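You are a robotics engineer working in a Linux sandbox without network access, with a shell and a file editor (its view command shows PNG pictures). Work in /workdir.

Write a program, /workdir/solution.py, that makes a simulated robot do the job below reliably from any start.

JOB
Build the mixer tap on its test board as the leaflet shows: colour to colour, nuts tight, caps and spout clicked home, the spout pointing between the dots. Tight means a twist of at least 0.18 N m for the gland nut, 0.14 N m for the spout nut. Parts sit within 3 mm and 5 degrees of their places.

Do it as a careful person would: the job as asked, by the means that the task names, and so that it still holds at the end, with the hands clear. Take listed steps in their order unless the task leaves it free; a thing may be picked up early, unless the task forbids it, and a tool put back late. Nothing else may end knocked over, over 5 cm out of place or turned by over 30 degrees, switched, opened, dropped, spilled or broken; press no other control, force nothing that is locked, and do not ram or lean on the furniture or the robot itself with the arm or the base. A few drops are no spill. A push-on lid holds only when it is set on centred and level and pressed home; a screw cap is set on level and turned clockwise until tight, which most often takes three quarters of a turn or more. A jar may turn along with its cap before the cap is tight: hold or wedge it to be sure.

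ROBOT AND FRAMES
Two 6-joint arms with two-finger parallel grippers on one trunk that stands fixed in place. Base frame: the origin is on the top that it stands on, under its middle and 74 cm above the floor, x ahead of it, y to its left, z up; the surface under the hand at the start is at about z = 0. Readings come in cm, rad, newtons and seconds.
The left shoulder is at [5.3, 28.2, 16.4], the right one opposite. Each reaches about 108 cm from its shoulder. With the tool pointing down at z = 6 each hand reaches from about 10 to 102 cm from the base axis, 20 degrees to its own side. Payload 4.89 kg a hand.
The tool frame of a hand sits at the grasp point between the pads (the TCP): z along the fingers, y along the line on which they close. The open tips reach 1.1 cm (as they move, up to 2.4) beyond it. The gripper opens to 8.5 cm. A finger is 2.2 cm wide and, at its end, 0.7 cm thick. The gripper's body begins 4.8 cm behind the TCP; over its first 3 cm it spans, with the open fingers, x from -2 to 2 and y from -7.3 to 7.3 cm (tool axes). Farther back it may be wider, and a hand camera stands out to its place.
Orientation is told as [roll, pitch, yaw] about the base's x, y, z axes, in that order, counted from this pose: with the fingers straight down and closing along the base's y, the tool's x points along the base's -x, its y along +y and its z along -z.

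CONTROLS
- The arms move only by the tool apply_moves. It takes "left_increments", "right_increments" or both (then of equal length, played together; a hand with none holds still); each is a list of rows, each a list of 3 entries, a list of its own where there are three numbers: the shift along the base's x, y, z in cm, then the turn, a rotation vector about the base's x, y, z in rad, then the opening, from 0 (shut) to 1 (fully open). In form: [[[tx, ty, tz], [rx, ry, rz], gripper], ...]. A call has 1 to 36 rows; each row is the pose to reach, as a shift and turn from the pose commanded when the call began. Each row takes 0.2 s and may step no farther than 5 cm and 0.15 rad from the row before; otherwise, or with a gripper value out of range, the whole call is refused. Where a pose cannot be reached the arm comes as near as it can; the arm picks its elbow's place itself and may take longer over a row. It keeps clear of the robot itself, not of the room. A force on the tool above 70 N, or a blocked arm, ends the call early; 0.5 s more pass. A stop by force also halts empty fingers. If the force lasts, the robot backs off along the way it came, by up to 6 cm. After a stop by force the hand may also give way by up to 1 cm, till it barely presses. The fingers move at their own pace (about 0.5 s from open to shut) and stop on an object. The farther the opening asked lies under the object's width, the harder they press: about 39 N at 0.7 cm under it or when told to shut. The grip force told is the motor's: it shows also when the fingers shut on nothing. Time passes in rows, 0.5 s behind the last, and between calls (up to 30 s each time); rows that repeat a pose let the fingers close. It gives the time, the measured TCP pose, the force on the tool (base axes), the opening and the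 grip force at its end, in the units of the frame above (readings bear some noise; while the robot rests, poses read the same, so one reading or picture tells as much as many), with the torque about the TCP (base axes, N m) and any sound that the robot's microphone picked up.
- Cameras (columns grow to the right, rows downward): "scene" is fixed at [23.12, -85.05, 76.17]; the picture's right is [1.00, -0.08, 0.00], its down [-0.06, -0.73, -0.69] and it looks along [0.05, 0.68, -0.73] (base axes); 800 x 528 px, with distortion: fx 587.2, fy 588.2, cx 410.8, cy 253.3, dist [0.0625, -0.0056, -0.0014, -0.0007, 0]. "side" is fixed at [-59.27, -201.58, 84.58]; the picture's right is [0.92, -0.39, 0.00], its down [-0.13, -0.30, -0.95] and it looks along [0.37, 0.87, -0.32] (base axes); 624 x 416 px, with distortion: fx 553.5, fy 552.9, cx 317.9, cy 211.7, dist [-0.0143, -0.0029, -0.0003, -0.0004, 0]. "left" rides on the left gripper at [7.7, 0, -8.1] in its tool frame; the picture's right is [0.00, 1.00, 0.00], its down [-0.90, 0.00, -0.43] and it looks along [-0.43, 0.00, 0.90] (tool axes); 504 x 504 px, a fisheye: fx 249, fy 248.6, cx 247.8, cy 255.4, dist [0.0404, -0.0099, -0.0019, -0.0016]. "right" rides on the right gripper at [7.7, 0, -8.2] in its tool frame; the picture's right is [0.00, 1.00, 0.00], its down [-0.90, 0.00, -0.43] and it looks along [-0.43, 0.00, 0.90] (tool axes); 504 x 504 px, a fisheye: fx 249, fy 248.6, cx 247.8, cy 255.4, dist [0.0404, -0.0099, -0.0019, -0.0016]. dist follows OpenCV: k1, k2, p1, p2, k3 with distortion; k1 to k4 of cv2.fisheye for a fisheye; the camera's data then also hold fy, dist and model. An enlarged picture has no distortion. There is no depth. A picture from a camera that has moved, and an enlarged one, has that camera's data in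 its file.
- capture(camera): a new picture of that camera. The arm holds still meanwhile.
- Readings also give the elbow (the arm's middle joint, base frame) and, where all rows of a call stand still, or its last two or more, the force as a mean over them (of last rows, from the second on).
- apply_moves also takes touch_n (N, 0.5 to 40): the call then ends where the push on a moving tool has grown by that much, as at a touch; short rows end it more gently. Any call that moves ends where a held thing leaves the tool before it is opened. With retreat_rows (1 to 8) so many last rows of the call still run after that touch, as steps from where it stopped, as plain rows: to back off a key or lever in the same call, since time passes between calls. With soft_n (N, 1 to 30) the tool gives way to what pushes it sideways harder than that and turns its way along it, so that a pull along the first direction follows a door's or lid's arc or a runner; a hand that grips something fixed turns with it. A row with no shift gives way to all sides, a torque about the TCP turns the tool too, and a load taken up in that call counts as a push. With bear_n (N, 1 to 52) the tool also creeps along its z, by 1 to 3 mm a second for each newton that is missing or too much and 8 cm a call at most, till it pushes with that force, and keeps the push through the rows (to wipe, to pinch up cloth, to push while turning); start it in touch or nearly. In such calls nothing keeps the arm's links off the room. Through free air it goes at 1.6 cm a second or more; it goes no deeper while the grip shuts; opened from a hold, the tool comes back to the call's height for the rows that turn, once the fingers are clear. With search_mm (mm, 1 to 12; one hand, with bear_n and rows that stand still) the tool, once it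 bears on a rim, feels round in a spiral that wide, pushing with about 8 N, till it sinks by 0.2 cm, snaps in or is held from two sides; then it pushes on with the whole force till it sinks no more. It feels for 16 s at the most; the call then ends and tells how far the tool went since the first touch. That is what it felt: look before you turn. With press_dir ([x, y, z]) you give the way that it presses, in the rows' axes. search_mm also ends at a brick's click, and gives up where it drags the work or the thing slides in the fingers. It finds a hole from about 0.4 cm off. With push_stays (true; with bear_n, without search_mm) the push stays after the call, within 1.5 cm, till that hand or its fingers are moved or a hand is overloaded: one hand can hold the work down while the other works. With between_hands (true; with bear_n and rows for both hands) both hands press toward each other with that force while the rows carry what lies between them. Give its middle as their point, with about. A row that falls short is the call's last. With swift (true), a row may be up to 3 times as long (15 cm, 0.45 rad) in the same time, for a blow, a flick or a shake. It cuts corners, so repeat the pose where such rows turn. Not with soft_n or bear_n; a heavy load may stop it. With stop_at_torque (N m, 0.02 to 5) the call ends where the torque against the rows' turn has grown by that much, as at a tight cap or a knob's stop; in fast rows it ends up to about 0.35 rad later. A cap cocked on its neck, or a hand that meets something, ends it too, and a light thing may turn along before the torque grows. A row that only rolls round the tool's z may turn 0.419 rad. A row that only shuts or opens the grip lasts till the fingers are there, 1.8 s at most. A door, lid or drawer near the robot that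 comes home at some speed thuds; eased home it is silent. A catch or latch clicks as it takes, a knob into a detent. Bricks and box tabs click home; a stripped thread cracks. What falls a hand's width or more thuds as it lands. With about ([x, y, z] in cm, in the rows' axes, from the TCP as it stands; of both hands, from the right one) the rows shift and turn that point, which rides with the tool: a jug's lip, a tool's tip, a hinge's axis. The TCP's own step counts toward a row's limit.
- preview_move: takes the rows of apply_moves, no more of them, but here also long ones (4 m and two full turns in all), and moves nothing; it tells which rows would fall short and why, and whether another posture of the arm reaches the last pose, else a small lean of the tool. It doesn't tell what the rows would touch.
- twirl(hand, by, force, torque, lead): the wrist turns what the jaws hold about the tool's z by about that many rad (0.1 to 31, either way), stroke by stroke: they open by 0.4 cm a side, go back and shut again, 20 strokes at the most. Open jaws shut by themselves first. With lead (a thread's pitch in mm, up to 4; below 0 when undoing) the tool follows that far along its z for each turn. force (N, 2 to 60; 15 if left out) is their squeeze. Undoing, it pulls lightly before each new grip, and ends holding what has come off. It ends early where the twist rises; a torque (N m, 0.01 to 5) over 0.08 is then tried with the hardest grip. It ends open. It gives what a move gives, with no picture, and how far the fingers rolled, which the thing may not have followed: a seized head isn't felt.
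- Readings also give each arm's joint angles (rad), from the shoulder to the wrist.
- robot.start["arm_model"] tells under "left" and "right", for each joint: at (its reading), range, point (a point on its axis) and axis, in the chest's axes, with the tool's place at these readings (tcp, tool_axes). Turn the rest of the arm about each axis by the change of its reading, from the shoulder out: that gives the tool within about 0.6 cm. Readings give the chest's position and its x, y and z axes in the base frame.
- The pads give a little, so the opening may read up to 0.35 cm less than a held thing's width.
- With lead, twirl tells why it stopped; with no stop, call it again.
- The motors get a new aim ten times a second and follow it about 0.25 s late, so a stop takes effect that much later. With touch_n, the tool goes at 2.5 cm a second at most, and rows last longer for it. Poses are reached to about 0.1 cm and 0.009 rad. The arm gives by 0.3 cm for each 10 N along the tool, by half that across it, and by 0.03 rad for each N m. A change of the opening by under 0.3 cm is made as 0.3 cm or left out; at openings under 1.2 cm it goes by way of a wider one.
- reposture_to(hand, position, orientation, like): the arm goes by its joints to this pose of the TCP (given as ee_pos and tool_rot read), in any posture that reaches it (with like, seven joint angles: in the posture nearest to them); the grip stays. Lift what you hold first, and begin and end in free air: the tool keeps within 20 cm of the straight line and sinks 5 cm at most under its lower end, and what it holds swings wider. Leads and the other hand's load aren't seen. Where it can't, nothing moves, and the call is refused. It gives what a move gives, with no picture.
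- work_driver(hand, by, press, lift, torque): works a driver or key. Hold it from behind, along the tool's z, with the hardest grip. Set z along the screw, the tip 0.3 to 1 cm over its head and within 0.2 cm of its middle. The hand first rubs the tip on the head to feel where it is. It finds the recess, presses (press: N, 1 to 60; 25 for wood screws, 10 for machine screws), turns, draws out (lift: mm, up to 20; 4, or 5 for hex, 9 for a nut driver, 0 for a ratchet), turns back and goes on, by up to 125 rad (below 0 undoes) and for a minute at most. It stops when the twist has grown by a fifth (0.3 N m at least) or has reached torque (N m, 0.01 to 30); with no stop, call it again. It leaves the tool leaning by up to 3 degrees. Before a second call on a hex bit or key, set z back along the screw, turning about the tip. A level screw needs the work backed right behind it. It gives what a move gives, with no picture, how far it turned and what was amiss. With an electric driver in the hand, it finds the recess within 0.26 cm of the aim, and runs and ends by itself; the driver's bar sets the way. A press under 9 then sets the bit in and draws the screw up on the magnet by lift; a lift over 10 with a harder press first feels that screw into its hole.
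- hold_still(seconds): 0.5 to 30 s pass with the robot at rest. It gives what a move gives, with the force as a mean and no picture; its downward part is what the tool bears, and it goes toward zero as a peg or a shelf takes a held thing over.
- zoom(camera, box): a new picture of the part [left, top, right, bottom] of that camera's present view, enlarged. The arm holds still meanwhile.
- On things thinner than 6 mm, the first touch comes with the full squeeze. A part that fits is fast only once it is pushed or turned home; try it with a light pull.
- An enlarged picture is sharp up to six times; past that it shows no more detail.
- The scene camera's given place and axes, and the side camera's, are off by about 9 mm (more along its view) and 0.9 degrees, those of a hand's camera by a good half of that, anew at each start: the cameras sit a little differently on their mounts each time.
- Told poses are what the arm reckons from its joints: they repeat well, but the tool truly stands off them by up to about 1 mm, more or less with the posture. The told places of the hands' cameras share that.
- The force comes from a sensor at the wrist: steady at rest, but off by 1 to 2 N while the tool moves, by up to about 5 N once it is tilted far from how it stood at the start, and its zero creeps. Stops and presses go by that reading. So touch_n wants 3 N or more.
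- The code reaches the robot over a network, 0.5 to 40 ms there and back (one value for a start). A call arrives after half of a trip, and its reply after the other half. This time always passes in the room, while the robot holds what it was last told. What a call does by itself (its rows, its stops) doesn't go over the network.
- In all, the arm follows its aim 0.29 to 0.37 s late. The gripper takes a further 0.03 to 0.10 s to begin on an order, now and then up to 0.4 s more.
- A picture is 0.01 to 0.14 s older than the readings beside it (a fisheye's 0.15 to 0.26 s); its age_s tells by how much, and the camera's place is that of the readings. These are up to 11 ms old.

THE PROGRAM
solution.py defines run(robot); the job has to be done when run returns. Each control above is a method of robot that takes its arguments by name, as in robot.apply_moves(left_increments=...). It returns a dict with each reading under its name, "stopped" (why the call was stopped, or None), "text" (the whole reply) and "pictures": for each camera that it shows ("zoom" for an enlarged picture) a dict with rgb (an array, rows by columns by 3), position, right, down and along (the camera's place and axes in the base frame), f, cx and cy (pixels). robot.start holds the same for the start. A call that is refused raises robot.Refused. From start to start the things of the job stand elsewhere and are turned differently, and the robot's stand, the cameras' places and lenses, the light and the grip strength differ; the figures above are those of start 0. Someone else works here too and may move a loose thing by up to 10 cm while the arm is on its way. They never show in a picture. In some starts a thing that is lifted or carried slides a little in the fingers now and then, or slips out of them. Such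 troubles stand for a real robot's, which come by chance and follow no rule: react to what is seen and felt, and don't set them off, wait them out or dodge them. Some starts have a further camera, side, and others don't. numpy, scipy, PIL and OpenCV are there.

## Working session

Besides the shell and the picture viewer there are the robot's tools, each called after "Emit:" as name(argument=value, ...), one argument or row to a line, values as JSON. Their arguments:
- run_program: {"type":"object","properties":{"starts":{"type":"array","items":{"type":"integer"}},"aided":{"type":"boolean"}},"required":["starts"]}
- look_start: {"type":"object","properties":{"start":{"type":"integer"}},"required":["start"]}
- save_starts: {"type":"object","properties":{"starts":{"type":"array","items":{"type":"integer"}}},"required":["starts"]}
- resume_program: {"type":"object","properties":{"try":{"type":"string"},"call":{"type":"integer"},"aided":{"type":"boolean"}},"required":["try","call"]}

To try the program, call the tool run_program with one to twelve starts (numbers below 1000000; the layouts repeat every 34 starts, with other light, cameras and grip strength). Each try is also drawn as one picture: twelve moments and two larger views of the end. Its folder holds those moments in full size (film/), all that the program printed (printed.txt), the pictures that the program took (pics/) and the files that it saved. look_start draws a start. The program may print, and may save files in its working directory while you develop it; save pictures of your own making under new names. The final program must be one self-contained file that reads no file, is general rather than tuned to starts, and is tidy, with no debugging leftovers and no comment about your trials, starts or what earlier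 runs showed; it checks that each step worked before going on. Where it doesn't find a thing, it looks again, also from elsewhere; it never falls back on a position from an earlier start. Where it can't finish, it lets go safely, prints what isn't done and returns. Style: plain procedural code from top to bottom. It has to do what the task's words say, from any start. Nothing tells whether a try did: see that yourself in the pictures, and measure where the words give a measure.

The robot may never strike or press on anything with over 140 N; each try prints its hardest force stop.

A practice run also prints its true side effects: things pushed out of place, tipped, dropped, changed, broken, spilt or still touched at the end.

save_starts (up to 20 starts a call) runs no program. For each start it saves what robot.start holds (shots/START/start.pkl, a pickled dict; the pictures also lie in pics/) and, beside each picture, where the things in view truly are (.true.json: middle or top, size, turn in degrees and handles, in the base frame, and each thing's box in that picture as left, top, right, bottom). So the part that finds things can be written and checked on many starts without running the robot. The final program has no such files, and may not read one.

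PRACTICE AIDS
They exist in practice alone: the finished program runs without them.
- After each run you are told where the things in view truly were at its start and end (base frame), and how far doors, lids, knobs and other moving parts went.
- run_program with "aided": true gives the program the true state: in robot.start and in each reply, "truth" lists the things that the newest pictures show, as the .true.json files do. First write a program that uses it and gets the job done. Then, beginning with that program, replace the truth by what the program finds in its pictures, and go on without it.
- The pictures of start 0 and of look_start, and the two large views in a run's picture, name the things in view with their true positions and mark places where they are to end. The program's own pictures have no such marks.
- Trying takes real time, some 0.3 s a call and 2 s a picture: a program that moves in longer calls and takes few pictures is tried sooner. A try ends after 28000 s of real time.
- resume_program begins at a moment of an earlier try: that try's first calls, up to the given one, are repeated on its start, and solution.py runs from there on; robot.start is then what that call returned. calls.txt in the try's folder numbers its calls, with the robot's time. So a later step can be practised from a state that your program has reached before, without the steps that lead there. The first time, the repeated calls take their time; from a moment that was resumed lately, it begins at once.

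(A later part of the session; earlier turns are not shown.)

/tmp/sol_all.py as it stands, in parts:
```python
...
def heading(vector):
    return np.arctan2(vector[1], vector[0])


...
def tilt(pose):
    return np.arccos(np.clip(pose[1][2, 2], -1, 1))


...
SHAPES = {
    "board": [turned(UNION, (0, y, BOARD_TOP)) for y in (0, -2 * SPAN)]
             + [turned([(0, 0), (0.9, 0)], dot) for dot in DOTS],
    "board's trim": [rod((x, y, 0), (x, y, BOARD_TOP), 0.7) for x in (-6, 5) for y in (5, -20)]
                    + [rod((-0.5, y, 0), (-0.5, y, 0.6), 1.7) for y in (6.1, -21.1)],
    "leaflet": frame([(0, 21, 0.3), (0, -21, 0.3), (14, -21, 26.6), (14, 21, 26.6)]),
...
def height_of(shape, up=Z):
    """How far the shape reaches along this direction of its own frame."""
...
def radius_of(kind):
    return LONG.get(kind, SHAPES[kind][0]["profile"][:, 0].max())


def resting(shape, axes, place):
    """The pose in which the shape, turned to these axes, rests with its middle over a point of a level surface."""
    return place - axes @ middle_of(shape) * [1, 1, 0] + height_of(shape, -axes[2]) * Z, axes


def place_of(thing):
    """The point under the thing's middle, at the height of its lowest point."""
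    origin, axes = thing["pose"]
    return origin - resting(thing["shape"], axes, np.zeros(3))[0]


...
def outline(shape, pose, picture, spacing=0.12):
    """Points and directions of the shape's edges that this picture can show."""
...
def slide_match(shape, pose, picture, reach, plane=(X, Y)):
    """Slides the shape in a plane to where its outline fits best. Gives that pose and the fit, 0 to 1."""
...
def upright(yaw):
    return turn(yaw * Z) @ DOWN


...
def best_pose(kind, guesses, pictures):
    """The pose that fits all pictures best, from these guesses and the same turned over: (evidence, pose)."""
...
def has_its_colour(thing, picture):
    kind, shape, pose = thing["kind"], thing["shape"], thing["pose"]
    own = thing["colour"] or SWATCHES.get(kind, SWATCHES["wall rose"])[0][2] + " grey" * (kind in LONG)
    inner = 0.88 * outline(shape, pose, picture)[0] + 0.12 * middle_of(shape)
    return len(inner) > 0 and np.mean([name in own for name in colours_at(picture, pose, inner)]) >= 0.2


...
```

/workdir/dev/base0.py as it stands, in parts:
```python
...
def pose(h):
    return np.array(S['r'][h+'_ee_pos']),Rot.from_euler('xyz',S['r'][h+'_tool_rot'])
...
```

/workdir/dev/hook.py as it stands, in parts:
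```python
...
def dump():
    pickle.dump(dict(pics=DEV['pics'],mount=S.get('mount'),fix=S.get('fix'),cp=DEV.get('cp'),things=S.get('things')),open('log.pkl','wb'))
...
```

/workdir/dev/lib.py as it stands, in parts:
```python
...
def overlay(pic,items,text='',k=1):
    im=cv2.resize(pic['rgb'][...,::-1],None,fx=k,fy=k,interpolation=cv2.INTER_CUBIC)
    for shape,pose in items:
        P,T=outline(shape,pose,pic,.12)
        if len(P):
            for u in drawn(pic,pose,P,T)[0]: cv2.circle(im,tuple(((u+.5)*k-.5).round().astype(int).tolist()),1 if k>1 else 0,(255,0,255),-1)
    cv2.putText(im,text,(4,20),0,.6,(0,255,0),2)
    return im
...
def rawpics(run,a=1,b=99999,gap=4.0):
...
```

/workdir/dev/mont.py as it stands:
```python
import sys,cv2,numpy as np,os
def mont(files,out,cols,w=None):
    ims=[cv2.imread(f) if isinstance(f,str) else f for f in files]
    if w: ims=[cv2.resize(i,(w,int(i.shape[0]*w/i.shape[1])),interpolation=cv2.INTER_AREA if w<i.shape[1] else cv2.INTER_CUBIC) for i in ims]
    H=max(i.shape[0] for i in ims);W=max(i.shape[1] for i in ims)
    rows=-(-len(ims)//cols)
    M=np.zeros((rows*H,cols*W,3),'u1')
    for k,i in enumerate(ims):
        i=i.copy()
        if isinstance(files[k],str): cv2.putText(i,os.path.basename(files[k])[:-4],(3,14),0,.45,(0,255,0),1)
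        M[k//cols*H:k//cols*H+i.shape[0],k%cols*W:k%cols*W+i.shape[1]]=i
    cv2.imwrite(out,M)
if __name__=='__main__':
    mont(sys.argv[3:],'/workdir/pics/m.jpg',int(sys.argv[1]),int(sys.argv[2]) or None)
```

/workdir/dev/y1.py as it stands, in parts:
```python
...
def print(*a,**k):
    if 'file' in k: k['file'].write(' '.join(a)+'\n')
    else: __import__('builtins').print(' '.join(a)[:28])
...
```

```bash
cd /workdir && cat src/a_head.py src/d_plan.py src/e_move.py
```

```text
"""Builds the mixer tap on its test board, following the leaflet.

Lengths are in cm, angles in rad. A pose is a pair (position, 3x3 axes). A part's own frame has its
origin in the middle of its foot and z up its axis.
"""
import re
from collections import namedtuple
from itertools import islice, product

import cv2
import numpy as np
from scipy.optimize import least_squares
from scipy.spatial.distance import cdist
from scipy.spatial.transform import Rotation

S = {}  # what is known during a run: robot, readings, commanded poses, pictures and found things

PI = np.pi
EYE = np.eye(3)
X, Y, Z = EYE
DOWN = np.diag([-1.0, 1.0, -1.0])
HALF_TURN = np.zeros(3), np.diag([-1.0, -1.0, 1.0])
SIDE = {"left": 1, "right": -1}
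OTHER = {"left": "right", "right": "left"}


# ---------------------------------------------------------------- geometry

def turn(vector):
    return Rotation.from_rotvec(vector).as_matrix()


def rotvec(axes):
    return Rotation.from_matrix(axes).as_rotvec()


def wrap(angle):
    return (angle + PI) % (2 * PI) - PI


def length(vector):
    return np.linalg.norm(vector, axis=-1)


def unit(vector):
    return vector / (length(vector)[..., None] + 1e-12)


def heading(vector):
    return np.arctan2(vector[1], vector[0])


def circle(radius, height):
    return turn(np.arange(24)[:, None] * PI / 12 * Z) @ [radius, 0, height]


def chain(outer, inner):
    return outer[0] + outer[1] @ inner[0], outer[1] @ inner[1]


def inverse(pose):
    return -pose[1].T @ pose[0], pose[1].T


def shifted(pose, shift):
    return pose[0] + shift, pose[1]


def blend(start, goal, share):
    return start[0] + share * (goal[0] - start[0]), turn(share * rotvec(goal[1] @ start[1].T)) @ start[1]


def tilt(pose):
    return np.arccos(np.clip(pose[1][2, 2], -1, 1))


# ---------------------------------------------------------------- arms, obstacles and paths

UPPER_ARM, FOREARM, WRIST_AHEAD, WRIST_INWARD, TOOL_LENGTH = 42.5, 39.2, 10.0, 13.4, 24.2


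def shoulder(hand):
    return np.array([6.0, 42.0 * SIDE[hand], 16.4])


def polar(hand, pose):
    """A tool pose as (wrist radius, azimuth of the arm, wrist height, pitch, roll, yaw) in the arm's plane."""
    wrist = pose[0] - TOOL_LENGTH * pose[1][:, 2] - shoulder(hand)
    radius = max(length(wrist[:2]), WRIST_INWARD)
    azimuth = wrap(heading(wrist) + SIDE[hand] * np.arcsin(WRIST_INWARD / radius))
    angles = Rotation.from_matrix(turn(-azimuth * Z) @ pose[1] @ DOWN).as_euler("YXZ")
    return np.r_[radius, azimuth, wrist[2], angles]


def arm_points(hand, path):
    """For rows of polar coordinates: elbow, forearm end, wrist, TCP, tool axes, inward direction, reachability."""
    radius, azimuth, height, pitch, _, yaw = path.T[:, :, None]
    ahead = np.cos(azimuth) * X + np.sin(azimuth) * Y
    inward = SIDE[hand] * np.cross(ahead, Z)
    out = np.sqrt(radius ** 2 - WRIST_INWARD ** 2)
    wrist = shoulder(hand) + out * ahead + WRIST_INWARD * inward + height * Z
    out, height = out - WRIST_AHEAD * np.cos(pitch), height + WRIST_AHEAD * np.sin(pitch)
    stretch = (out ** 2 + height ** 2 - UPPER_ARM ** 2 - FOREARM ** 2) / (2 * UPPER_ARM * FOREARM)
    bend = np.arccos(np.clip(stretch, -1, 1))
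    lift = np.arctan2(out, height) - np.arctan2(FOREARM * np.sin(bend), UPPER_ARM + FOREARM * np.cos(bend))
    elbow = shoulder(hand) + UPPER_ARM * (np.sin(lift) * ahead + np.cos(lift) * Z)
    axes = turn(azimuth * Z) @ Rotation.from_euler("YXZ", path[:, 3:]).as_matrix() @ DOWN
    within = (bend > 0.3) & (bend < 2.82) & (abs(azimuth) < 2.93) & (abs(yaw) < 3.02) & (radius > 21.3)
    end = shoulder(hand) + out * ahead + height * Z
    return elbow, end, wrist, wrist + TOOL_LENGTH * axes[:, :, 2], axes, inward, within


def gripper_balls(gap):
    """Balls (x, y, z, radius) that cover fingers, gripper, camera and wrist, in the tool frame."""
    side, tip = gap / 2, tip_reach(gap)
    half = [(x, side + 0.35, tip - 0.38, 0.38) for x in (-0.75, 0, 0.75)]
    half += [(x, side + 0.68, tip - back, 0.68) for x in (-0.5, 0.5) for back in (1.2, 2.2, 3.2)]
    half += [(0, side + 1.9, tip - 4.9, 1.5), (0, 3.7 + 0.58 * side, -4.6 - 0.45 * side, 1.7),
             (0, 4.7 + 0.2 * side, -6.3 - 0.56 * side, 1.9), (7.9, 1.0, -9.7, 2.5)]
    middle = [(0, 0, -7.5, 2.7), (-3.8, 0, -9.7, 2.6)] + [(0, 0, z, 4.4) for z in (-11, -15, -19, -23, -26.5)]
    return np.vstack([half, np.array(half) * [1, -1, 1, 1], middle])


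def arm_balls(hand, path, gap):
    """Balls that cover the upper arm, the forearm and the hand with its load, for each row of the path."""
    elbow, end, wrist, tcp, axes, inward, _ = arm_points(hand, path)
    root = shoulder(hand) + 0 * elbow

    def link(start, stop, radius, count):
        centres = np.linspace(start, stop, count, axis=1)
        return np.dstack([centres, np.full(centres.shape[:2], radius)])

    rim = [4.2 * (np.cos(angle) * Z + np.sin(angle) * np.cross(Z, inward)) for angle in np.arange(5) * PI / 5]
    upper = np.hstack([link(root + 7 * inward, root + 14 * inward, 7.2, 3),
                       *(link(root + 18 * inward - spoke, root + 18 * inward + spoke, 3.1, 2) for spoke in rim),
                       link(root + 13.8 * inward, elbow + 13.8 * inward, 5.6, 10),
                       link(elbow + inward, elbow + 15 * inward, 7.0, 3)])
    fore = np.hstack([link(elbow + 0.7 * inward, end + 0.7 * inward, np.linspace(5.6, 7.3, 10), 10),
                      link(end - 1.5 * inward, end + WRIST_INWARD * inward, 5.2, 4),
                      link(1.2 * (end + WRIST_INWARD * inward) - 0.2 * wrist, wrist, 4.7, 3)])
    local = np.vstack([gripper_balls(gap), S["load"][hand]])
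    tool = np.dstack([tcp[:, None] + local[:, :3] @ axes.transpose(0, 2, 1), np.tile(local[:, 3], (len(path), 1))])
    return upper, fore, tool


def solid(centre, half=(0, 0, 0), axes=EYE, rim=0.0, ball=0.0):
    """An obstacle: a box, grown by rim about its z axis (a cylinder) and by ball all round."""
    return np.r_[centre, half, rim, ball, np.ravel(axes)]


def solids_of(shape, pose):
    """Two cylinders for each piece of the shape: its widest part and what stands on that."""
    solids = []
    for piece in shape:
        radii, heights = piece["profile"].T
        waist = heights[radii > 0.7 * radii.max()].max()
        origin, axes = chain(pose, piece["pose"])
        for low, high in ((heights.min(), waist), (waist, heights.max())):
            if high > low:
                radius = radii[heights > low].max()
                solids.append(solid(origin + axes[:, 2] * (low + high) / 2, (0, 0, (high - low) / 2), axes, radius))
    return solids


def balls_of(cylinders):
    """Balls that fill the cylinders: a row for a slim one, a ring for a flat one."""
    balls = []
    for cylinder in cylinders:
        half, rim = cylinder[5:7]
        places = ([turn(k * PI / 4 * Z)[:, 0] * (rim - half) for k in range(8)] if half < 0.9 * rim
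                  else np.linspace((rim - half) * Z, (half - rim) * Z, int(half / rim) + 2))
        balls += [np.r_[cylinder[:3] + cylinder[8:].reshape(3, 3) @ place, min(half, rim)] for place in places]
    return np.array(balls)


def gaps(balls, solids):
    """The free distance from each ball to the nearest solid."""
    solids = np.array(solids)
    flat = balls.reshape(-1, 4)
    bound = length(solids[:, 3:6]) + solids[:, 6] + solids[:, 7]
    i, j = np.nonzero(cdist(flat[:, :3], solids[:, :3]) - flat[:, 3:] - bound < 4)
    beyond = np.maximum(abs(np.einsum("nk,nkl->nl", flat[i, :3] - solids[j, :3], solids[j, 8:].reshape(-1, 3, 3)))
                        - solids[j, 3:6], 0)
    apart = np.hypot(np.maximum(length(beyond[:, :2]) - solids[j, 6], 0), beyond[:, 2]) - solids[j, 7] - flat[i, 3]
    nearest = np.full(len(flat), 4.0)
    np.minimum.at(nearest, i, apart)
    return nearest.reshape(balls.shape[:-1])


def obstacles(hand, but=(), parking=None):
    """Everything this hand has to keep clear of, but for the given things; the other hand where it is, or parked."""
    other = OTHER[hand]
    solids = [solid(shoulder(h) * [1, 1, 0] + z * Z, (0, 0, z), rim=rim, ball=ball)
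              for h in SIDE for z, rim, ball in ((1.9, 5.3, 4.6), (10.0, 2.5, 5.3))]
    solids += [solid((0, 0, 4), (0, 0, 4), rim=5.5), solid((-2, 0, 10), (8, 0, 0), ball=3.5),
               solid((-7, 0, 42), (0, 0, 33), turn(-0.25 * Y), ball=3.5)]
    balls = np.hstack(arm_balls(other, polar(other, parking or S["aim"][other])[None], S["gap"][other]))[0]
    solids += [solid(ball[:3], ball=ball[3] + (2.3 if ball[2] > 28 else 0.3)) for ball in balls]
    for thing in S["things"] + S["missed"]:
        if not any(thing is spared for spared in but) and thing is not S["held"][hand]:
            solids += solids_of(thing["shape"], thing["pose"])
    return solids + S["fixtures"]


def without_base(hand, solids):
    solids = np.array(solids)
    return solids[length(solids[:, :2] - shoulder(hand)[:2]) > 1]


def clearance(hand, path, gap, solids):
    """The least free distance around the arm for each row of the path; below zero where it can't be taken."""
    upper, fore, tool = arm_balls(hand, path, gap)
    moving = np.hstack([fore, tool])
    free = np.minimum(gaps(moving, solids).min(1), gaps(upper, without_base(hand, solids)).min(1))
    own = np.array([(cdist(a[:, :3], b[:, :3]) - a[:, 3:] - b[:, 3]).min() for a, b in zip(tool, upper)])
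    moving = moving[:, :moving.shape[1] - len(S["load"][hand])]
    table = np.where(moving[..., 3] > 1, moving[..., 2] - moving[..., 3], 4).min(1)
    return np.where(arm_points(hand, path)[-1][:, 0], np.min([free, own - 1.0, table], 0), -9.0)


def pose_clearance(hand, poses, gap, solids):
    return clearance(hand, np.array([polar(hand, pose) for pose in poses]), gap, solids)


def through(waypoints, step):
    """Rows of polar coordinates through the waypoints, about step cm apart at the hand; half that on the way down."""
    rows = []
    for start, stop in zip(waypoints, waypoints[1:]):
        change = abs(stop - start)
        way = length(change[:3] * [1.45, max(start[0], stop[0]) * 1.3, 1 + (stop[2] < start[2])])
        way += TOOL_LENGTH * length(change[3:5])
        spin = abs(stop[1] + stop[5] - start[1] - start[5])
        spin += length(change[3:5]) + change[1] * length(stop[3:5] + start[3:5])
        count = int(np.ceil(max(way, 32 * spin) / step - 1e-4))
        rows += list(np.linspace(start, stop, count + 1)[1:])
    return np.array(rows or waypoints[-1:])


def can_swing(hand, start, goal, solids):
    """Whether the shoulder's housing, which sticks out sideways, has room to swing from one pose to the other.
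    It wants more room on the way from the front than on the way back, so that it can always return."""
    path = np.linspace(polar(hand, start), polar(hand, goal), 100)
    free = gaps(arm_balls(hand, path, 0)[0][:, :13], without_base(hand, solids)).min(1)
    wanted = np.where(np.gradient(abs(path[:, 1])) > 0, 0.4, 0.25)
    return (free > np.minimum(free[0] - 0.1, wanted)).all()


def way_out(hand, pose, gap, solids):
    """The polar coordinates of the pose and of a place near it from which the hand is free to rise."""
    room = pose_clearance(hand, [pose], gap, solids)[0]
    for shift in [np.zeros(3), -8 * pose[1][:, 2], *circle(4, 1)[::3], *circle(9, 2)[::3]]:
        way = [polar(hand, shifted(pose, step)) for step in (0, shift, shift + 14 * Z)]
        free = clearance(hand, through(way, 1.5), gap, solids)
        if free.min() > min(room - 0.1, 0.5) and free[-1] > 0.4:
            return way[:2]
    return way[:1]


def climb(point, height):
    """The polar waypoints up to this height of the wrist; a stretched arm has to draw in on the way."""
    ahead, over = WRIST_AHEAD * np.cos(point[3]), WRIST_AHEAD * np.sin(point[3])
    reach = np.sqrt((UPPER_ARM + FOREARM - 2) ** 2 - (height + over) ** 2) + ahead - 2
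    if point[0] < reach or height < point[2] + 12:
        return [np.r_[point[:2], height, point[3:]]]
    return [np.r_[point[:2], point[2] + 12, point[3:]], np.r_[reach, point[1], height, point[3:]]]


def exposure(hand, way):
    """How ill a way suits a load: its height and its swing out sideways past the shoulders, summed along it."""
    tcp = arm_points(hand, np.vstack([way[0], through(way, 4.0)]))[3]
    wide = abs(tcp[:, 1])
    return (tcp[:, 2] + 3 * np.maximum(wide - max(wide[0], wide[-1], 50), 0)).sum()


def routes(hand, start, goal, gap, solids):
    """Yields the polar waypoints of clear ways between two poses (out, up, across, down, in), the shortest first.
    A load stays low and over the table for as long as it can, so that it hasn't far to fall."""
    solids = solids + [solid(-5 * Z, (300, 300, 5.6))]
    if pose_clearance(hand, [goal], gap, solids)[0] < 0 or not can_swing(hand, start, goal, solids):
        return
    out, back = (way_out(hand, pose, gap, solids) for pose in (start, goal))
    ways = [[out[0], back[0]]] if length(goal[0] - start[0]) < 8 else []
    for radius in (None, 38, 55, 27):
        for rise in (0, 2, 4, 7, 11, 16, 22, 30):
            height = min(max(out[-1][2], back[-1][2]) + rise, 56)
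            up, down = (climb(end, height) for end in (out[-1], back[-1]))
            for cut in (0, 0.15, 0.3) if radius and S["held"][hand] else (0,):
                corners = [up[-1] + share * (down[-1] - up[-1]) for share in (cut, 1 - cut) if radius]
                ways.append([*out, *up, *(np.r_[radius, point[1:]] for point in corners), *down[::-1], *back[::-1]])
    if S["held"][hand]:
        ways.sort(key=lambda way: exposure(hand, way))

    def clear(way, wanted=0.2):
        free = clearance(hand, np.vstack([way[0], through(way, 2.0)]), gap, solids)
        ramp = 0.2 * wanted * np.maximum(np.arange(len(free)) - 1, 0) - 0.1
        return (free >= np.minimum(np.minimum(free[0] + ramp, free[-1] + ramp[::-1]), wanted)).all()

    for wanted in (1.0, 0.2):
        open_ways = (way for way in ways if clear(way, wanted))
        best = list(islice(open_ways, 6 if S["held"][hand] else 0))
        lower = [one for way in best for one in lowered(way, len(out), len(way) - len(back) - 1)]
        lower.sort(key=lambda way: exposure(hand, way))
        yield from islice((way for way in lower if clear(way, 1.0)), 2)
        yield from best
        yield from open_ways
    stops = stops_between(out[-1], back[-1])
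    stops = stops[clearance(hand, stops, gap, solids) > 1][:40]
    firsts, lasts = ([stop for stop in stops if clear([*end, stop])] for end in (out, back))
    ways = sorted(([*out, *pair, *back[::-1]] for pair in product(firsts, lasts)), key=lambda way: len(through(way, 5)))
    yield from filter(clear, ways[:40])


def has_route(hand, start, goal, gap, solids):
    return next(routes(hand, start, goal, gap, solids), None) is not None


def lowered(way, first, last):
    """Yields the way with the climb that ends at waypoint first put off till somewhere before waypoint last."""
    heights = way[first - 1][2] + np.array([1.5, 5.0])
    for leg, share, height in product(range(first, last), (0.9, 0.75, 0.6, 0.45, 0.3, 0.1), heights):
        later = way[leg] + share * (way[leg + 1] - way[leg])
        if height < later[2]:
            low = [np.r_[point[:2], height, point[3:]] for point in (*way[first:leg + 1], later)]
            yield [*way[:first], *low, later, *way[leg + 1:]]


def stops_between(start, goal):
    """Polar waypoints strewn between two others, for where no plain way is clear."""
    shares = np.random.default_rng(0).random((120, 6))
    stops = start + np.clip(2 * shares - 0.5, 0, 1) * (goal - start)
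    stops[:, 0], stops[:, 2] = 25 + 55 * shares[:, 0], 10 + 46 * shares[:, 2]
    return stops


# ---------------------------------------------------------------- moving and looking

SETTLE = 6  # rows at rest before the wrist stands still enough for a picture
PARKINGS = (2.4, 2.88, 2.0, 1.6, 1.2, 0.8, 0.4)  # the angles by which an idle arm may be swung outward


def act(control, **arguments):
    """Calls one of the robot's controls and notes what it tells. A refusal counts as a stop."""
    try:
        reply = getattr(S["robot"], control)(**arguments)
    except S["robot"].Refused:
        reply = {"stopped": "refused"}
    if "left_ee_pos" in reply:
        S["reading"] = reply
    S["heard"] += reply.get("heard") or ""
    S["slipped"] |= "left the tool" in (reply.get("stopped") or "")
    return reply


def told_pose(hand):
    axes = Rotation.from_euler("xyz", S["reading"][hand + "_tool_rot"]).as_matrix() @ DOWN
    return np.array(S["reading"][hand + "_ee_pos"], float), axes


def told_camera(shot):
    axes = Rotation.from_matrix(np.transpose([shot["right"], shot["down"], shot["along"]])).as_matrix()
    return np.array(shot["position"], float), axes


def force(hand):
    return np.array(S["reading"][hand + "_ft_force"], float)


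def finger_gap(hand):
    return S["reading"][hand + "_finger_gap"]


def nearest_hands(place):
    return sorted(SIDE, key=lambda hand: length(S["aim"][hand][0] - place))


def rows_for(hand, poses):
    place, axes = S["aim"][hand]
    rows, before = [], np.zeros(3)
    for goal, goal_axes in poses:
        spin = rotvec(goal_axes @ axes.T)
        before = min((spin + laps * 2 * PI * unit(spin) for laps in (0, -1, 1)), key=lambda v: length(v - before))
        rows.append([(goal - place).tolist(), before.tolist(), float(np.clip(S["jaws"][hand] / 8.5, 0, 1))])
    return {hand + "_increments": rows}


def follow(hand, poses, settle=2, **options):
    """Takes the tool through the poses, one a row, and lets it settle. Tells whether it came through unhindered."""
    for first in range(0, len(poses), 22):
        part = poses[first:first + 22] + poses[-1:] * (settle if first + 22 >= len(poses) else 0)
        reply = act("apply_moves", **rows_for(hand, part), **options)
        if reply["stopped"] and "row's line" in reply["stopped"]:
            line = unit(part[-1][0] - S["aim"][hand][0])
            S["aim"][hand] = shifted(part[-1], line * ((told_pose(hand)[0] - part[-1][0]) @ line))
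            return False
        if reply["stopped"] or any("out of reach" in key for key in reply):
            S["aim"][hand] = told_pose(hand)
            return False
        S["aim"][hand] = part[-1]
    if settle >= SETTLE:
        S["aim"][hand] = blend(S["aim"][hand], told_pose(hand), 0.25)
    return True


def straight(hand, goal, step=3.0, **options):
    start = S["aim"][hand]
    count = int(max(length(goal[0] - start[0]) / step, length(rotvec(goal[1] @ start[1].T)) / 0.13)) + 1
    return follow(hand, [blend(start, goal, (row + 1) / count) for row in range(count)], **options)


def rise(hand, height, step=3.0, **options):
    return straight(hand, shifted(S["aim"][hand], height * Z), step, **options)


def push(hand, stop, limit):
    """Pushes down step by step, giving way sideways, till something snaps, the push reaches the limit or the TCP is
    well under the height stop. Eases off again and gives how far over that height it ended."""
    rest, snaps = force(hand), S["heard"].count("snap")
    for _ in range(40):
        give = np.clip(0.012 * (force(hand) - rest), -0.1, 0.1) * [1, 1, 0]
        moved = straight(hand, shifted(S["aim"][hand], give - 0.25 * Z), 0.13, settle=0)
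        height = told_pose(hand)[0][2]
        if not moved or (force(hand) - rest)[2] > limit or height < stop - 0.3 or S["heard"].count("snap") > snaps:
            break
    rise(hand, max(height - S["aim"][hand][0][2] - 0.05, 0), 0.3)
    return told_pose(hand)[0][2] - stop


def set_jaws(hand, gap):
    S["jaws"][hand] = gap
    follow(hand, [S["aim"][hand]] * 2)
    S["gap"][hand] = finger_gap(hand)
    if length(told_pose(hand)[0] - S["aim"][hand][0]) > 0.15:
        S["aim"][hand] = told_pose(hand)


def way_to(hand, goal, *onward):
    """The poses of a clear way to the goal that the arm can follow, and go on from to the onward poses; or None."""
    for waypoints in islice(routes(hand, S["aim"][hand], goal, S["gap"][hand], obstacles(hand)), 20):
        poses = list(zip(*arm_points(hand, through(waypoints, 3.6))[3:5]))
        some = poses[::-(len(poses) // 28 + 1)][::-1]
        shortfall = act("preview_move", **rows_for(hand, some + list(onward))).get(hand + " hand would fall short")
        if not shortfall:
            return poses
        row = min(int(re.search(r"\d+", shortfall)[0]), len(some))
        if length(some[row - 1][0] - goal[0]) < 6:
            break
    return None


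def travel(hand, goal, *onward):
    """Takes the hand to a pose by a clear way, if it can go on to the onward poses. Tells whether it got there."""
    poses = way_to(hand, goal, *onward)
    return poses is not None and follow(hand, poses, SETTLE)


def look(hand, point, half):
    """An enlarged picture from the hand's camera that shows half cm around the point."""
    eye, axes = chain(S["aim"][hand], S["mount"][hand])
    lens = S["lens"][hand]
    centre = (point - eye) @ axes
    right = unit(np.cross(Y, centre))
    down = unit(np.cross(centre, right))
    rays = unit(centre + half * np.array([right, -right, down, -down]))
    angle = np.arccos(rays[:, 2:])
    angle = angle * (1 + lens["dist"][0] * angle ** 2 + lens["dist"][1] * angle ** 4)
    pixels = unit(rays[:, :2]) * angle * lens["f"] + [lens["cx"], lens["cy"]]
    size = np.clip(np.ptp(pixels, axis=0).max() / 2, 42, 200)
    middle = np.clip(pixels.mean(0), size, 504 - size)
    box = np.r_[middle - size, middle + size].round().astype(int).tolist()
    shot = act("zoom", camera=hand, box=box)["pictures"]["zoom"]
    return {"rgb": np.asarray(shot["rgb"]), "f": shot["f"], "centre": np.array([shot["cx"], shot["cy"]]),
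            "hand": hand, "told": told_camera(shot), "tool": told_pose(hand), "gap": S["gap"][hand],
            "at": np.array(point), "half": half, "edges": {}}


def upright(yaw):
    return turn(yaw * Z) @ DOWN


def uprights_at(hand, point):
    """Axes with the fingers straight down for work at this point: as the hand is turned now, and some easy ones."""
    now = heading(S["aim"][hand][1][:, 1]) - PI / 2
    return [upright(yaw) for yaw in (now, *(polar(hand, (point, DOWN))[1] + np.array([0, 1.5, -1.5, 2.8, -2.8])))]


def eye_at(hand, eye, axes):
    """The tool pose with these axes that puts the hand's camera at the given place."""
    return eye - axes @ S["mount"][hand][0], axes


def swung_to(hand, radius, azimuth):
    """The pose high over the table with the arm swung outward by this angle."""
    tcp, axes = arm_points(hand, np.array([[radius, azimuth * SIDE[hand], 45.8, 0, 0, 0]]))[3:5]
    return tcp[0], axes[0]


def parkings(hand):
    """Yields the poses out of the way that this hand can get to, the handiest first."""
    for azimuth in PARKINGS:
        pose = swung_to(hand, 40, azimuth)
        if has_route(hand, S["aim"][hand], pose, S["gap"][hand], obstacles(hand)):
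            yield pose


def park(hand, poses=None):
    """Takes the hand to the first of the poses that it can get to. Tells whether there was one."""
    return any(length(pose[0] - S["aim"][hand][0]) < 1 or travel(hand, pose) for pose in poses or parkings(hand))


def look_down_on(hand, point, half, axes):
    """A picture from straight over the point, or from as near that as the hand can go, with the tool turned much
    like these axes if it can be. None if the hand can't get near."""
    stances = [upright(heading(-axes[:, 0])), axes] + uprights_at(hand, point)
    for asides in (((0, 0), (3, 0)), ((2, 5), (2, -5), (8, 6), (8, -6), (14, 0))):
        for stance, aside, height in product(stances, asides, (13.2, 16, 20, 26)):
            eye = point + max(height, 2 * half) * Z + upright(heading(-stance[:, 0])) @ np.r_[aside, 0]
            pose = eye_at(hand, eye, stance)
            if (unit(point - eye) @ stance @ S["mount"][hand][1][:, 2] > 0.64
                    and pose_clearance(hand, [pose], S["gap"][hand], obstacles(hand))[0] > 0.5 and travel(hand, pose)):
                return look(hand, point, half)
    return None


def views_of(hand, point, half, count):
    """Up to so many pictures of the point: one from above, the others aslant from different sides."""
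    above = look_down_on(hand, point, half, uprights_at(hand, point)[0])
    pictures, start = [above] if above else [], S["aim"][hand]
    steps = circle(max(6.5, half), 0)[[2, 18, 10, 22, 6, 14, 0, 4, 8, 12, 16, 20]] @ start[1].T
    for step in np.vstack([steps + Z, 1.3 * steps + 8 * Z]):
        if not 0 < len(pictures) < count:
            break
        pose = shifted(start, step)
        if min(length((picture["tool"][0] - pose[0])[:2]) for picture in pictures) > 6 and travel(hand, pose):
            picture = look(hand, point, half)
            if in_sight(picture, point + circle(0.4 * half, 0)).mean() > 0.7:
                pictures.append(picture)
    return pictures
```

```bash
cd /workdir && cat > dev/t200.py <<'EOF'
exec(open('/workdir/dev/lib.py').read())
P=rawpics('072_start200',686,692); V=list(P.values())
for p in V: print(p['at'], p['told'][0])
kind='mixer body'; shape=SHAPES[kind]; size=max(radius_of(kind),height_of(shape)/2); print(size)
place=V[0]['at']; floors=[0]
pictures=V
t=time.time()
matches = [slide_match(shape, resting(shape, axes, np.r_[place[:2], floor]), pictures[0], 0.8 * size + 0.8)
               for axes in postures(kind) for floor in floors]
matches.sort(key=lambda match: (0.25 - match[1]) * len(outline(shape, match[0], pictures[0], 0.3)[0]) ** 0.5)
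guesses = [pose for pose, _ in matches[:len(floors) + int(max(4, 2.5 * size))]]
(proof, fit), pose = best_pose(kind, guesses, pictures)
print(proof,fit,pose[0],tilt(pose),time.time()-t)
print([ (slide_match(shape,pose,p,0.03)[1],len(outline(shape,pose,p)[0])) for p in V])
thing = {"kind": kind, "shape": shape, "pose": pose, "colour": None, "fit": fit}
print(has_its_colour(thing,V[0]), place_of(thing))
mont([overlay(p,[(shape,pose)]) for p in V],3,500)
EOF
python dev/t200.py; sed -n 1,218p src/g_pick.py
```

```text
[48.175 54.442  1.   ] [49.03 52.94 35.48]
[50.548 68.592  1.   ] [34.53 43.98 36.45]
[65.014 57.613  1.   ] [49.45 35.76 36.54]
9.4
-10.51467271459697 0.24382838330833057 [39.391 56.964  1.633] 1.955920292493776 58.208868980407715
[(0.11291216459200568, 1143), (0.04237275538836539, 1177), (0.5762002299446206, 1268)]
True [39.347 54.1   -2.175]
# ---------------------------------------------------------------- picking up

# width: between the shut jaws; tips: height of the finger tips over the foot; shut, open: the gaps asked for;
# aside: from the part's axis to the TCP along the jaws (the soft ring is taken by its wall)
Grip = namedtuple("Grip", "width tips shut open aside", defaults=[0.0])
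GRIPS = {
    "wall rose": Grip(5.6, 0.15, 4.6, 6.8), "union seal": Grip(2.2, 0.12, 2.2, 3.5),
    "mixer body": Grip(3.8, 3.0, 2.8, 5.0), "cartridge": Grip(0.8, 4.55, 0.0, 2.0),
    "gland nut": Grip(3.75, 0.25, 2.7, 4.9), "spout bush": Grip(2.36, 1.9, 1.3, 3.5),
    "spout ring": Grip(0.33, 0.35, 0.0, 1.4, 1.41), "spout nut": Grip(3.95, 0.5, 2.9, 5.1),
    "valve cover": Grip(4.55, 0.2, 3.5, 5.8), "cross lever": Grip(2.1, 0.3, 1.1, 3.3),
    "index cap": Grip(1.87, 0.25, 0.8, 3.1), "spout": Grip(1.85, 12.6, 0.0, 3.6),
}
YAWS = {"spout": [0, PI / 2, -PI / 2], "mixer body": [0, PI],
        "cross lever": np.add.outer([0, PI], [0, 0.2, -0.2, 0.4, -0.4]).ravel()}


def grasp_pose(thing, yaw, lean=0.0, offset=0.0, higher=0.0):
    """The tool pose that takes a standing part, offset along the pads. A long part's own yaw is added."""
    grip = GRIPS[thing["kind"]]
    yaw += heading(thing["pose"][1][:, 0]) if thing["kind"] in LONG else 0
    axes = upright(yaw) @ turn(lean * Y)
    tips = grip.tips + higher + 1.1 * abs(np.sin(lean)) + offset * np.sin(lean)
    return thing["pose"][0] + tips * Z - axes @ [offset, grip.aside, tip_reach(grip.width)], axes


def hover_over(thing, grasp, extra=0.0):
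    """Where the finger tips are clear of the thing: back along the tool, or more steeply if that lies nearly flat."""
    back = -grasp[1][:, 2]
    back = np.r_[back[:2] / max(back[2], 1.2 - back[2]), 1]
    return shifted(grasp, extra * Z + (height_of(thing["shape"]) - GRIPS[thing["kind"]].tips + 1.5) * back)


def lifted(thing, grasp):
    """Where the tool has drawn the thing clear: straight up out of its stand or off the tap, else the way it came."""
    if thing["kind"] == "spout" and tilt(thing["pose"]) < 0.1:
        return shifted(grasp, 4.5 * thing["pose"][1][:, 2])
    return shifted(grasp, 5 * Z) if place_of(thing)[2] > 1.5 else hover_over(thing, grasp)


def manners(kind):
    """The (lean, offset, higher) of the grasps that suit a part, the plainest first."""
    if kind == "spout":
        return [(0, 0, 0), (-0.6, 0, -4.0), (-0.8, 0, -4.0)]
    if kind == "spout ring":  # a whole finger would wedge in it, so only its corner goes in
        return [(0.5, -1.0, 0), (-0.5, 1.0, 0)]
    plain = [(lean, offset, 0) for lean in (0, 0.15, -0.15, 0.3, -0.3, 0.5, -0.5, 0.7, -0.7, 0.9)
             for offset in (0, 0.6, -0.6) if 1.1 * abs(np.sin(lean)) + offset * np.sin(lean) < 0.4]
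    return plain + [(1.1, -0.8, 0)] + [(0, 0, height_of(SHAPES[kind]) - 0.5 - GRIPS[kind].tips)] * ("nut" in kind)


def grasp_options(hand, thing, parking):
    """The ways (merit, (yaw, lean, offset, higher)) in which this hand has room to take the thing."""
    kind, options = thing["kind"], []
    solids = obstacles(hand, [thing], parking) + solids_of(thing["shape"][7:], thing["pose"])  # the spout's own neck
    yaws = YAWS.get(kind, np.arange(32) * PI / 16)
    for lean, offset, higher in manners(kind):
        grasps = [grasp_pose(thing, yaw, lean, offset, higher) for yaw in yaws]
        poses = grasps + [hover_over(thing, grasp, extra) for extra in (0, 5) for grasp in grasps]
        free = pose_clearance(hand, poses, GRIPS[kind].open, solids).reshape(3, -1).min(0)
        awkward = 1.5 * abs(lean) + 0.4 * abs(offset) + 0.3 * bool(higher)
        for yaw, grasp, room in zip(yaws, grasps, free):
            if room > 0.1:
                askew = 0.08 * abs(polar(hand, grasp)[5]) + abs(np.sin(yaw)) * (kind in LONG)
                options.append((min(room, 1.0) + 0.1 * room - askew - awkward, (yaw, lean, offset, higher)))
        if not awkward and free.max() > 2.5:
            break
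    return options


def measure(thing, pictures, reach):
    """Where a thing is, from two pictures of it: (pose, fit). The spout's chrome mirrors the table, which blurs
    its outline, so its foot is taken as known."""
    shape = thing["shape"]
    if thing["kind"] == "spout":
        foot = thing["pose"][0]
        pose = spin_match(shape, (foot, turn(STAND_PLAY * (foot[2] < 1) * Y)), pictures[0])
        return pose, min(slide_match(shape, pose, picture, 0.05)[1] for picture in pictures)
    first, fit = slide_match(shape, thing["pose"], pictures[0], reach)
    ray = unit(focus_of(thing)[0] - camera(pictures[0])[0])
    sideways = unit(np.cross(ray, camera(pictures[1])[0] - camera(pictures[0])[0]))
    second, second_fit = slide_match(shape, first, pictures[1], 0.8, (ray, 0.15 * sideways))
    return refine(shape, second, pictures, EYE, (Z,) * (thing["kind"] in LONG))[0], min(fit, second_fit)


def shut_on(hand, kind):
    """Shuts the jaws on a part; on the soft seal so that it is held and yet stays round."""
    for _ in range(8):
        set_jaws(hand, GRIPS[kind].shut)
        if kind != "union seal" or abs(finger_gap(hand) - GRIPS[kind].shut) < 0.06:
            return
        set_jaws(hand, GRIPS[kind].width + 0.6)
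    set_jaws(hand, GRIPS[kind].shut)


def holding(hand):
    """Whether the readings allow that the held thing is still in the fingers; a soft one hardly shows in the force."""
    squeezed = S["reading"][hand + "_grip_force"] > 2 or S["held"][hand]["kind"] in SOFT
    return squeezed and finger_gap(hand) > 0.15 and not S["slipped"]


def take_hold(hand, thing):
    """Notes that the thing rides with the hand from now on."""
    thing["taken at"], thing["hold"] = S["aim"][hand], chain(inverse(S["aim"][hand]), thing["pose"])
    S["held"][hand], S["slipped"] = thing, False
    S["load"][hand] = balls_of(solids_of(thing["shape"], thing["hold"]))


def let_go(hand, thing):
    """Opens the jaws and lifts them clear of the thing."""
    grip = GRIPS[thing["kind"]]
    thing["pose"] = chain(told_pose(hand), thing["hold"])
    set_jaws(hand, finger_gap(hand) + grip.open - grip.width)
    S["held"][hand], S["load"][hand] = None, np.zeros((0, 4))
    straight(hand, hover_over(thing, S["aim"][hand]), 0.7)


def swing_seen(hand, spout):
    """How the spout hangs in the fingers, by a picture of its collar: (pose in the tool frame, fit). The pads keep
    it in their middle plane; in that it may have swung and slid."""
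    tool, foot, (place, axes) = S["aim"][hand], spout["shape"][:3], spout["hold"]
    riser = unit(axes[:, 2] * [1, 0, 1])
    squared = place * [1, 0, 1], turn(np.cross(axes[:, 2], riser)) @ axes
    picture = look(hand, chain(tool, shifted(squared, 3 * riser))[0], 4)
    guesses = [chain(tool, chain((slide * riser, turn(swing * Y)), squared))
               for swing in np.arange(-10, 11) * 0.03 for slide in np.arange(-4, 2) * 0.6]
    seen, fit = best_match(foot, guesses, picture, 0.3)
    return chain(inverse(tool), refine(foot, seen, [picture], EYE, (tool[1][:, 1],))[0]), fit


def hold_seen(hand, thing):
    """How the thing sits between the fingers, by a picture: (pose in the tool frame, fit). That it has sunk or
    swung there is believed only where that fits clearly better."""
    tool, kind, shape = S["aim"][hand], thing["kind"], thing["shape"]
    pose, jaws = chain(tool, thing["hold"]), tool[1][:, 1]
    picture = look(hand, *focus_of({**thing, "pose": pose}))
    level = unit(np.cross(jaws, Z))
    if kind == "spout ring":
        pose, fit = slide_match(shape, pose, picture, 0.4, (level, 0.3 * jaws))
    else:
        fit = slide_match(shape, pose, picture, 0.15, (level, jaws))[1]
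        sunk = slide_match(shape, shifted(pose, -0.8 * Z), picture, 0.8, (Z, 0.2 * jaws))[0]
        guesses = [(pose[0] - depth * Z, pose[1] @ turn(yaw * Z)) for depth in (0, 0.4, 0.8, 1.2, 1.6)
                   for yaw in (np.arange(-4, 5) * 0.08 if kind in LONG else [0])]
        swung = best_match(shape, guesses, picture, 0.5, (level, 0.3 * jaws))[0]
        turns = (jaws,) * (kind not in SOFT) + (pose[1][:, 2],) * (kind in LONG)
        for moved in (sunk, refine(shape, swung, [picture], EYE, turns, (8, 5, 3, 2))[0]):
            better = slide_match(shape, moved, picture, 0.05, (level, jaws))[1]
            if better > max(fit + 0.15, 0.3):
                pose, fit = moved, better
    place, axes = chain(inverse(tool), pose)
    return (np.r_[place[0], thing["hold"][0][1], place[2]], axes), fit


def lift(hand, thing):
    """Lifts the held thing clear, or lets go of it where it sticks to the tap, which would come along.
    Tells whether it came free."""
    grasp, rest = S["aim"][hand], force(hand)[2]
    if place_of(thing)[2] > 3 and thing["kind"] != "mixer body":
        rise(hand, 0.5, 0.15, settle=SETTLE)
        if force(hand)[2] < min(rest, 0) - 3.5:
            straight(hand, grasp, 0.15)
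            let_go(hand, thing)
            return False
    straight(hand, lifted(thing, grasp), 0.7)
    return True


def pick(hand, thing, way):
    """Measures the thing closely, takes it and lifts it. Tells whether that worked."""
    kind, grip, floor = thing["kind"], GRIPS[thing["kind"]], thing["pose"][0][2]
    above = look_down_on(hand, *focus_of(thing), grasp_pose(thing, *way)[1])
    if above is None:
        return False
    seen = known("stand")[0] if kind == "spout" and floor < 1 else thing
    pose, fit = slide_match(seen["shape"], seen["pose"], above, 1.8)
    if fit < 0.35:
        return False
    seen["pose"] = refine(seen["shape"], pose, [above], turns=(Z,) * (seen["kind"] in LONG))[0]
    thing["pose"] = np.r_[seen["pose"][0][:2], floor], thing["pose"][1]
    if not travel(hand, hover_over(thing, grasp_pose(thing, *way))):
        return False
    aslant = look(hand, *focus_of(thing))
    pose, fit = measure(thing, [above, aslant], 0.2)
    if fit < 0.3 or abs(pose[0][2] - floor) > 0.35:
        return False
    thing["pose"] = np.r_[pose[0][:2], floor], pose[1]
    if kind == "mixer body" and band_votes(aslant, pose) + band_votes(above, pose) <= 0:
        thing["pose"] = chain(thing["pose"], HALF_TURN)
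        return False
    grasp = grasp_pose(thing, *way)
    hover = hover_over(thing, grasp)
    straight(hand, hover)
    if not straight(hand, grasp, 0.4, touch_n=5):
        straight(hand, hover)
        return False
    shut_on(hand, kind)
    take_hold(hand, thing)
    if not holding(hand) or abs(finger_gap(hand) - grip.width) > 0.3:
        let_go(hand, thing)
        return False
    return lift(hand, thing)


def set_down(hand, pose):
    if not straight(hand, pose, 0.3, touch_n=5) and holding(hand):
        push(hand, pose[0][2] + 0.3, 10)


def put_back(hand, thing):
    """Sets the held thing down where it was taken from, or failing that right below, and lets go."""
    if holding(hand) and travel(hand, lifted(thing, thing["taken at"])):
        set_down(hand, thing["taken at"])
    elif holding(hand):
        set_down(hand, shifted(S["aim"][hand], -chain(S["aim"][hand], thing["hold"])[0] * Z))
    let_go(hand, thing)

Traceback (most recent call last):
  File "/workdir/dev/t200.py", line 17, in <module>
    mont([overlay(p,[(shape,pose)]) for p in V],3,500)
    ~~~~^^^^^^^^^^^^^^^^^^^^^^^^^^^^^^^^^^^^^^^^^^^^^^
  File "/workdir/dev/mont.py", line 12, in mont
    cv2.imwrite(out,M)
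    ~~~~~~~~~~~^^^^^^^
cv2.error: OpenCV(4.12.0) :-1: error: (-5:Bad argument) in function 'imwrite'
> Overload resolution failed:
>  - Expected 'filename' to be a str or path-like object
>  - Expected 'filename' to be a str or path-like object
```

```bash
cd /workdir && cat dev/mont.py && cat > dev/t200.py <<'EOF'
exec(open('/workdir/dev/lib.py').read())
from multiprocessing import Pool
P=rawpics('072_start200',686,692); V=list(P.values())
kind='mixer body'; shape=SHAPES[kind]; size=max(radius_of(kind),height_of(shape)/2)
floors=[0]; pictures=V
def f(aside):
    place=V[0]['told'][0]-upright(heading(-V[0]['tool'][1][:,0]))@np.r_[aside,0]
    matches = [slide_match(shape, resting(shape, axes, np.r_[place[:2], floor]), pictures[0], 0.8 * size + 0.8)
               for axes in postures(kind) for floor in floors]
    matches.sort(key=lambda match: (0.25 - match[1]) * len(outline(shape, match[0], pictures[0], 0.3)[0]) ** 0.5)
    guesses = [pose for pose, _ in matches[:len(floors) + int(max(4, 2.5 * size))]]
    (proof, fit), pose = best_pose(kind, guesses, pictures)
    thing = {"kind": kind, "shape": shape, "pose": pose, "colour": None, "fit": fit}
    print(aside,place,proof,fit,pose[0],tilt(pose),[ (round(slide_match(shape,pose,p,0.03)[1],2),len(outline(shape,pose,p)[0])) for p in V],has_its_colour(thing,V[0]), place_of(thing),flush=True)
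    return pose
cv2.setNumThreads(0)
with Pool(4) as p: R=p.map(f,[(0,0),(3,0),(2,5),(2,-5),(8,6),(8,-6),(14,0)])
pickle.dump(R,open('/tmp/R.pkl','wb'))
EOF
nproc; time python dev/t200.py
```

```text
import sys,cv2,numpy as np,os
def mont(files,out,cols,w=None):
    ims=[cv2.imread(f) if isinstance(f,str) else f for f in files]
    if w: ims=[cv2.resize(i,(w,int(i.shape[0]*w/i.shape[1])),interpolation=cv2.INTER_AREA if w<i.shape[1] else cv2.INTER_CUBIC) for i in ims]
    H=max(i.shape[0] for i in ims);W=max(i.shape[1] for i in ims)
    rows=-(-len(ims)//cols)
    M=np.zeros((rows*H,cols*W,3),'u1')
    for k,i in enumerate(ims):
        i=i.copy()
        if isinstance(files[k],str): cv2.putText(i,os.path.basename(files[k])[:-4],(3,14),0,.45,(0,255,0),1)
        M[k//cols*H:k//cols*H+i.shape[0],k%cols*W:k%cols*W+i.shape[1]]=i
    cv2.imwrite(out,M)
if __name__=='__main__':
    mont(sys.argv[3:],'/workdir/pics/m.jpg',int(sys.argv[1]),int(sys.argv[2]) or None)
2
(0, 0) [49.03 52.94 35.48] -17.466903049884923 0.19384361276652942 [55.232 62.683  1.9  ] 1.5707963267948963 [(0.22, 1115), (0.32, 1259), (0.04, 1532)] True [56.777 60.008  0.   ]
(3, 0) [50.595 50.381 35.48 ] -4.378818324819863 0.3033871955102532 [58.616 41.149 -1.262] 1.3492873045677645 [(0.29, 993), (0.28, 936), (0.34, 1179)] True [61.63  41.109 -4.199]
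(2, 5) [45.808 48.625 35.48 ] -10.448264614960774 0.24450457327327788 [39.374 56.966  1.632] 1.9573234342525954 [(0.11, 1143), (0.04, 1177), (0.58, 1266)] True [39.331 54.104 -2.197]
(2, -5) [54.339 53.842 35.48 ] -16.996879758872215 0.18107604680164627 [53.449 65.405 -3.03 ] 1.5963387714213155 [(0.12, 991), (0.18, 1158), (0.25, 1399)] True [ 56.26   64.123 -10.835]
(14, 0) [56.334 40.996 35.48 ] 0.5245562431463129 0.35745653497149327 [58.892 40.983 -1.866] 1.2568215207477778 [(0.4, 764), (0.3, 952), (0.37, 946)] True [61.83  41.054 -4.349]
(8, -6) [58.322 49.245 35.48 ] 0.5488792626939871 0.3577249217184961 [58.888 40.984 -1.864] 1.257013389860214 [(0.4, 764), (0.3, 952), (0.37, 946)] True [61.826 41.054 -4.345]
(8, 6) [48.085 42.985 35.48 ] -15.752165042414253 0.2081611519180662 [58.195 41.18   0.847] 1.6505753609710017 [(0.21, 1369), (0.17, 1473), (0.25, 1200)] True [55.116 41.262 -2.397]
real	3m46.939s
user	7m9.653s
sys	0m17.414s
```

```bash
cd /workdir && cat dev/mk.py; cat dev/y1.py | head -150; ls dev/*.py | wc -l
```

```text
# mk.py [run checkpoint] files...
import sys,glob,pickle,base64
a=sys.argv[1:]; state=''
if a and not a[0].endswith('.py'):
    d=(glob.glob(f'/workdir/runs/{a[0]}') or glob.glob(f'/workdir/runs/{a[0]}*'))[0]; n,b=pickle.load(open(d+'/log.pkl','rb'))['cp'][a[1]]
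    state=f'STATE=({n},{base64.b64encode(b)!r})\n'; print('resume',d.split('/')[-1],n); a=a[2:]
s=''.join(open(f).read() for f in sorted(glob.glob('/workdir/src/*.py'))).rstrip()+'\n'
if a: s+=open('/workdir/dev/hook.py').read()+state+''.join(open('/workdir/dev/'+f).read() for f in a)
compile(s,'s','exec'); open('/workdir/solution.py','w').write(s)
_do,_run=do_step,run
def do_step(*st):
    i=STEPS.index(st)
    if i<S.get('step',0): return True
    S['step']=i; checkpoint(str(i)); DEV['tag']=st[0]; note('STEP',i,*st); r=_do(*st)
    if not r: note('!! FAILED',*st)
    elif i==18: note('ALL DONE'); checkpoint('end')
    return r
if 'STATE' in globals(): begin,survey=restore,lambda:True
def print(*a,**k):
    if 'file' in k: k['file'].write(' '.join(a)+'\n')
    else: __import__('builtins').print(' '.join(a)[:28])
def run(robot):
    try: _run(robot)
    except Exception: note('!! CRASH',traceback.format_exc()[-700:])
    finally: dump()
89
```

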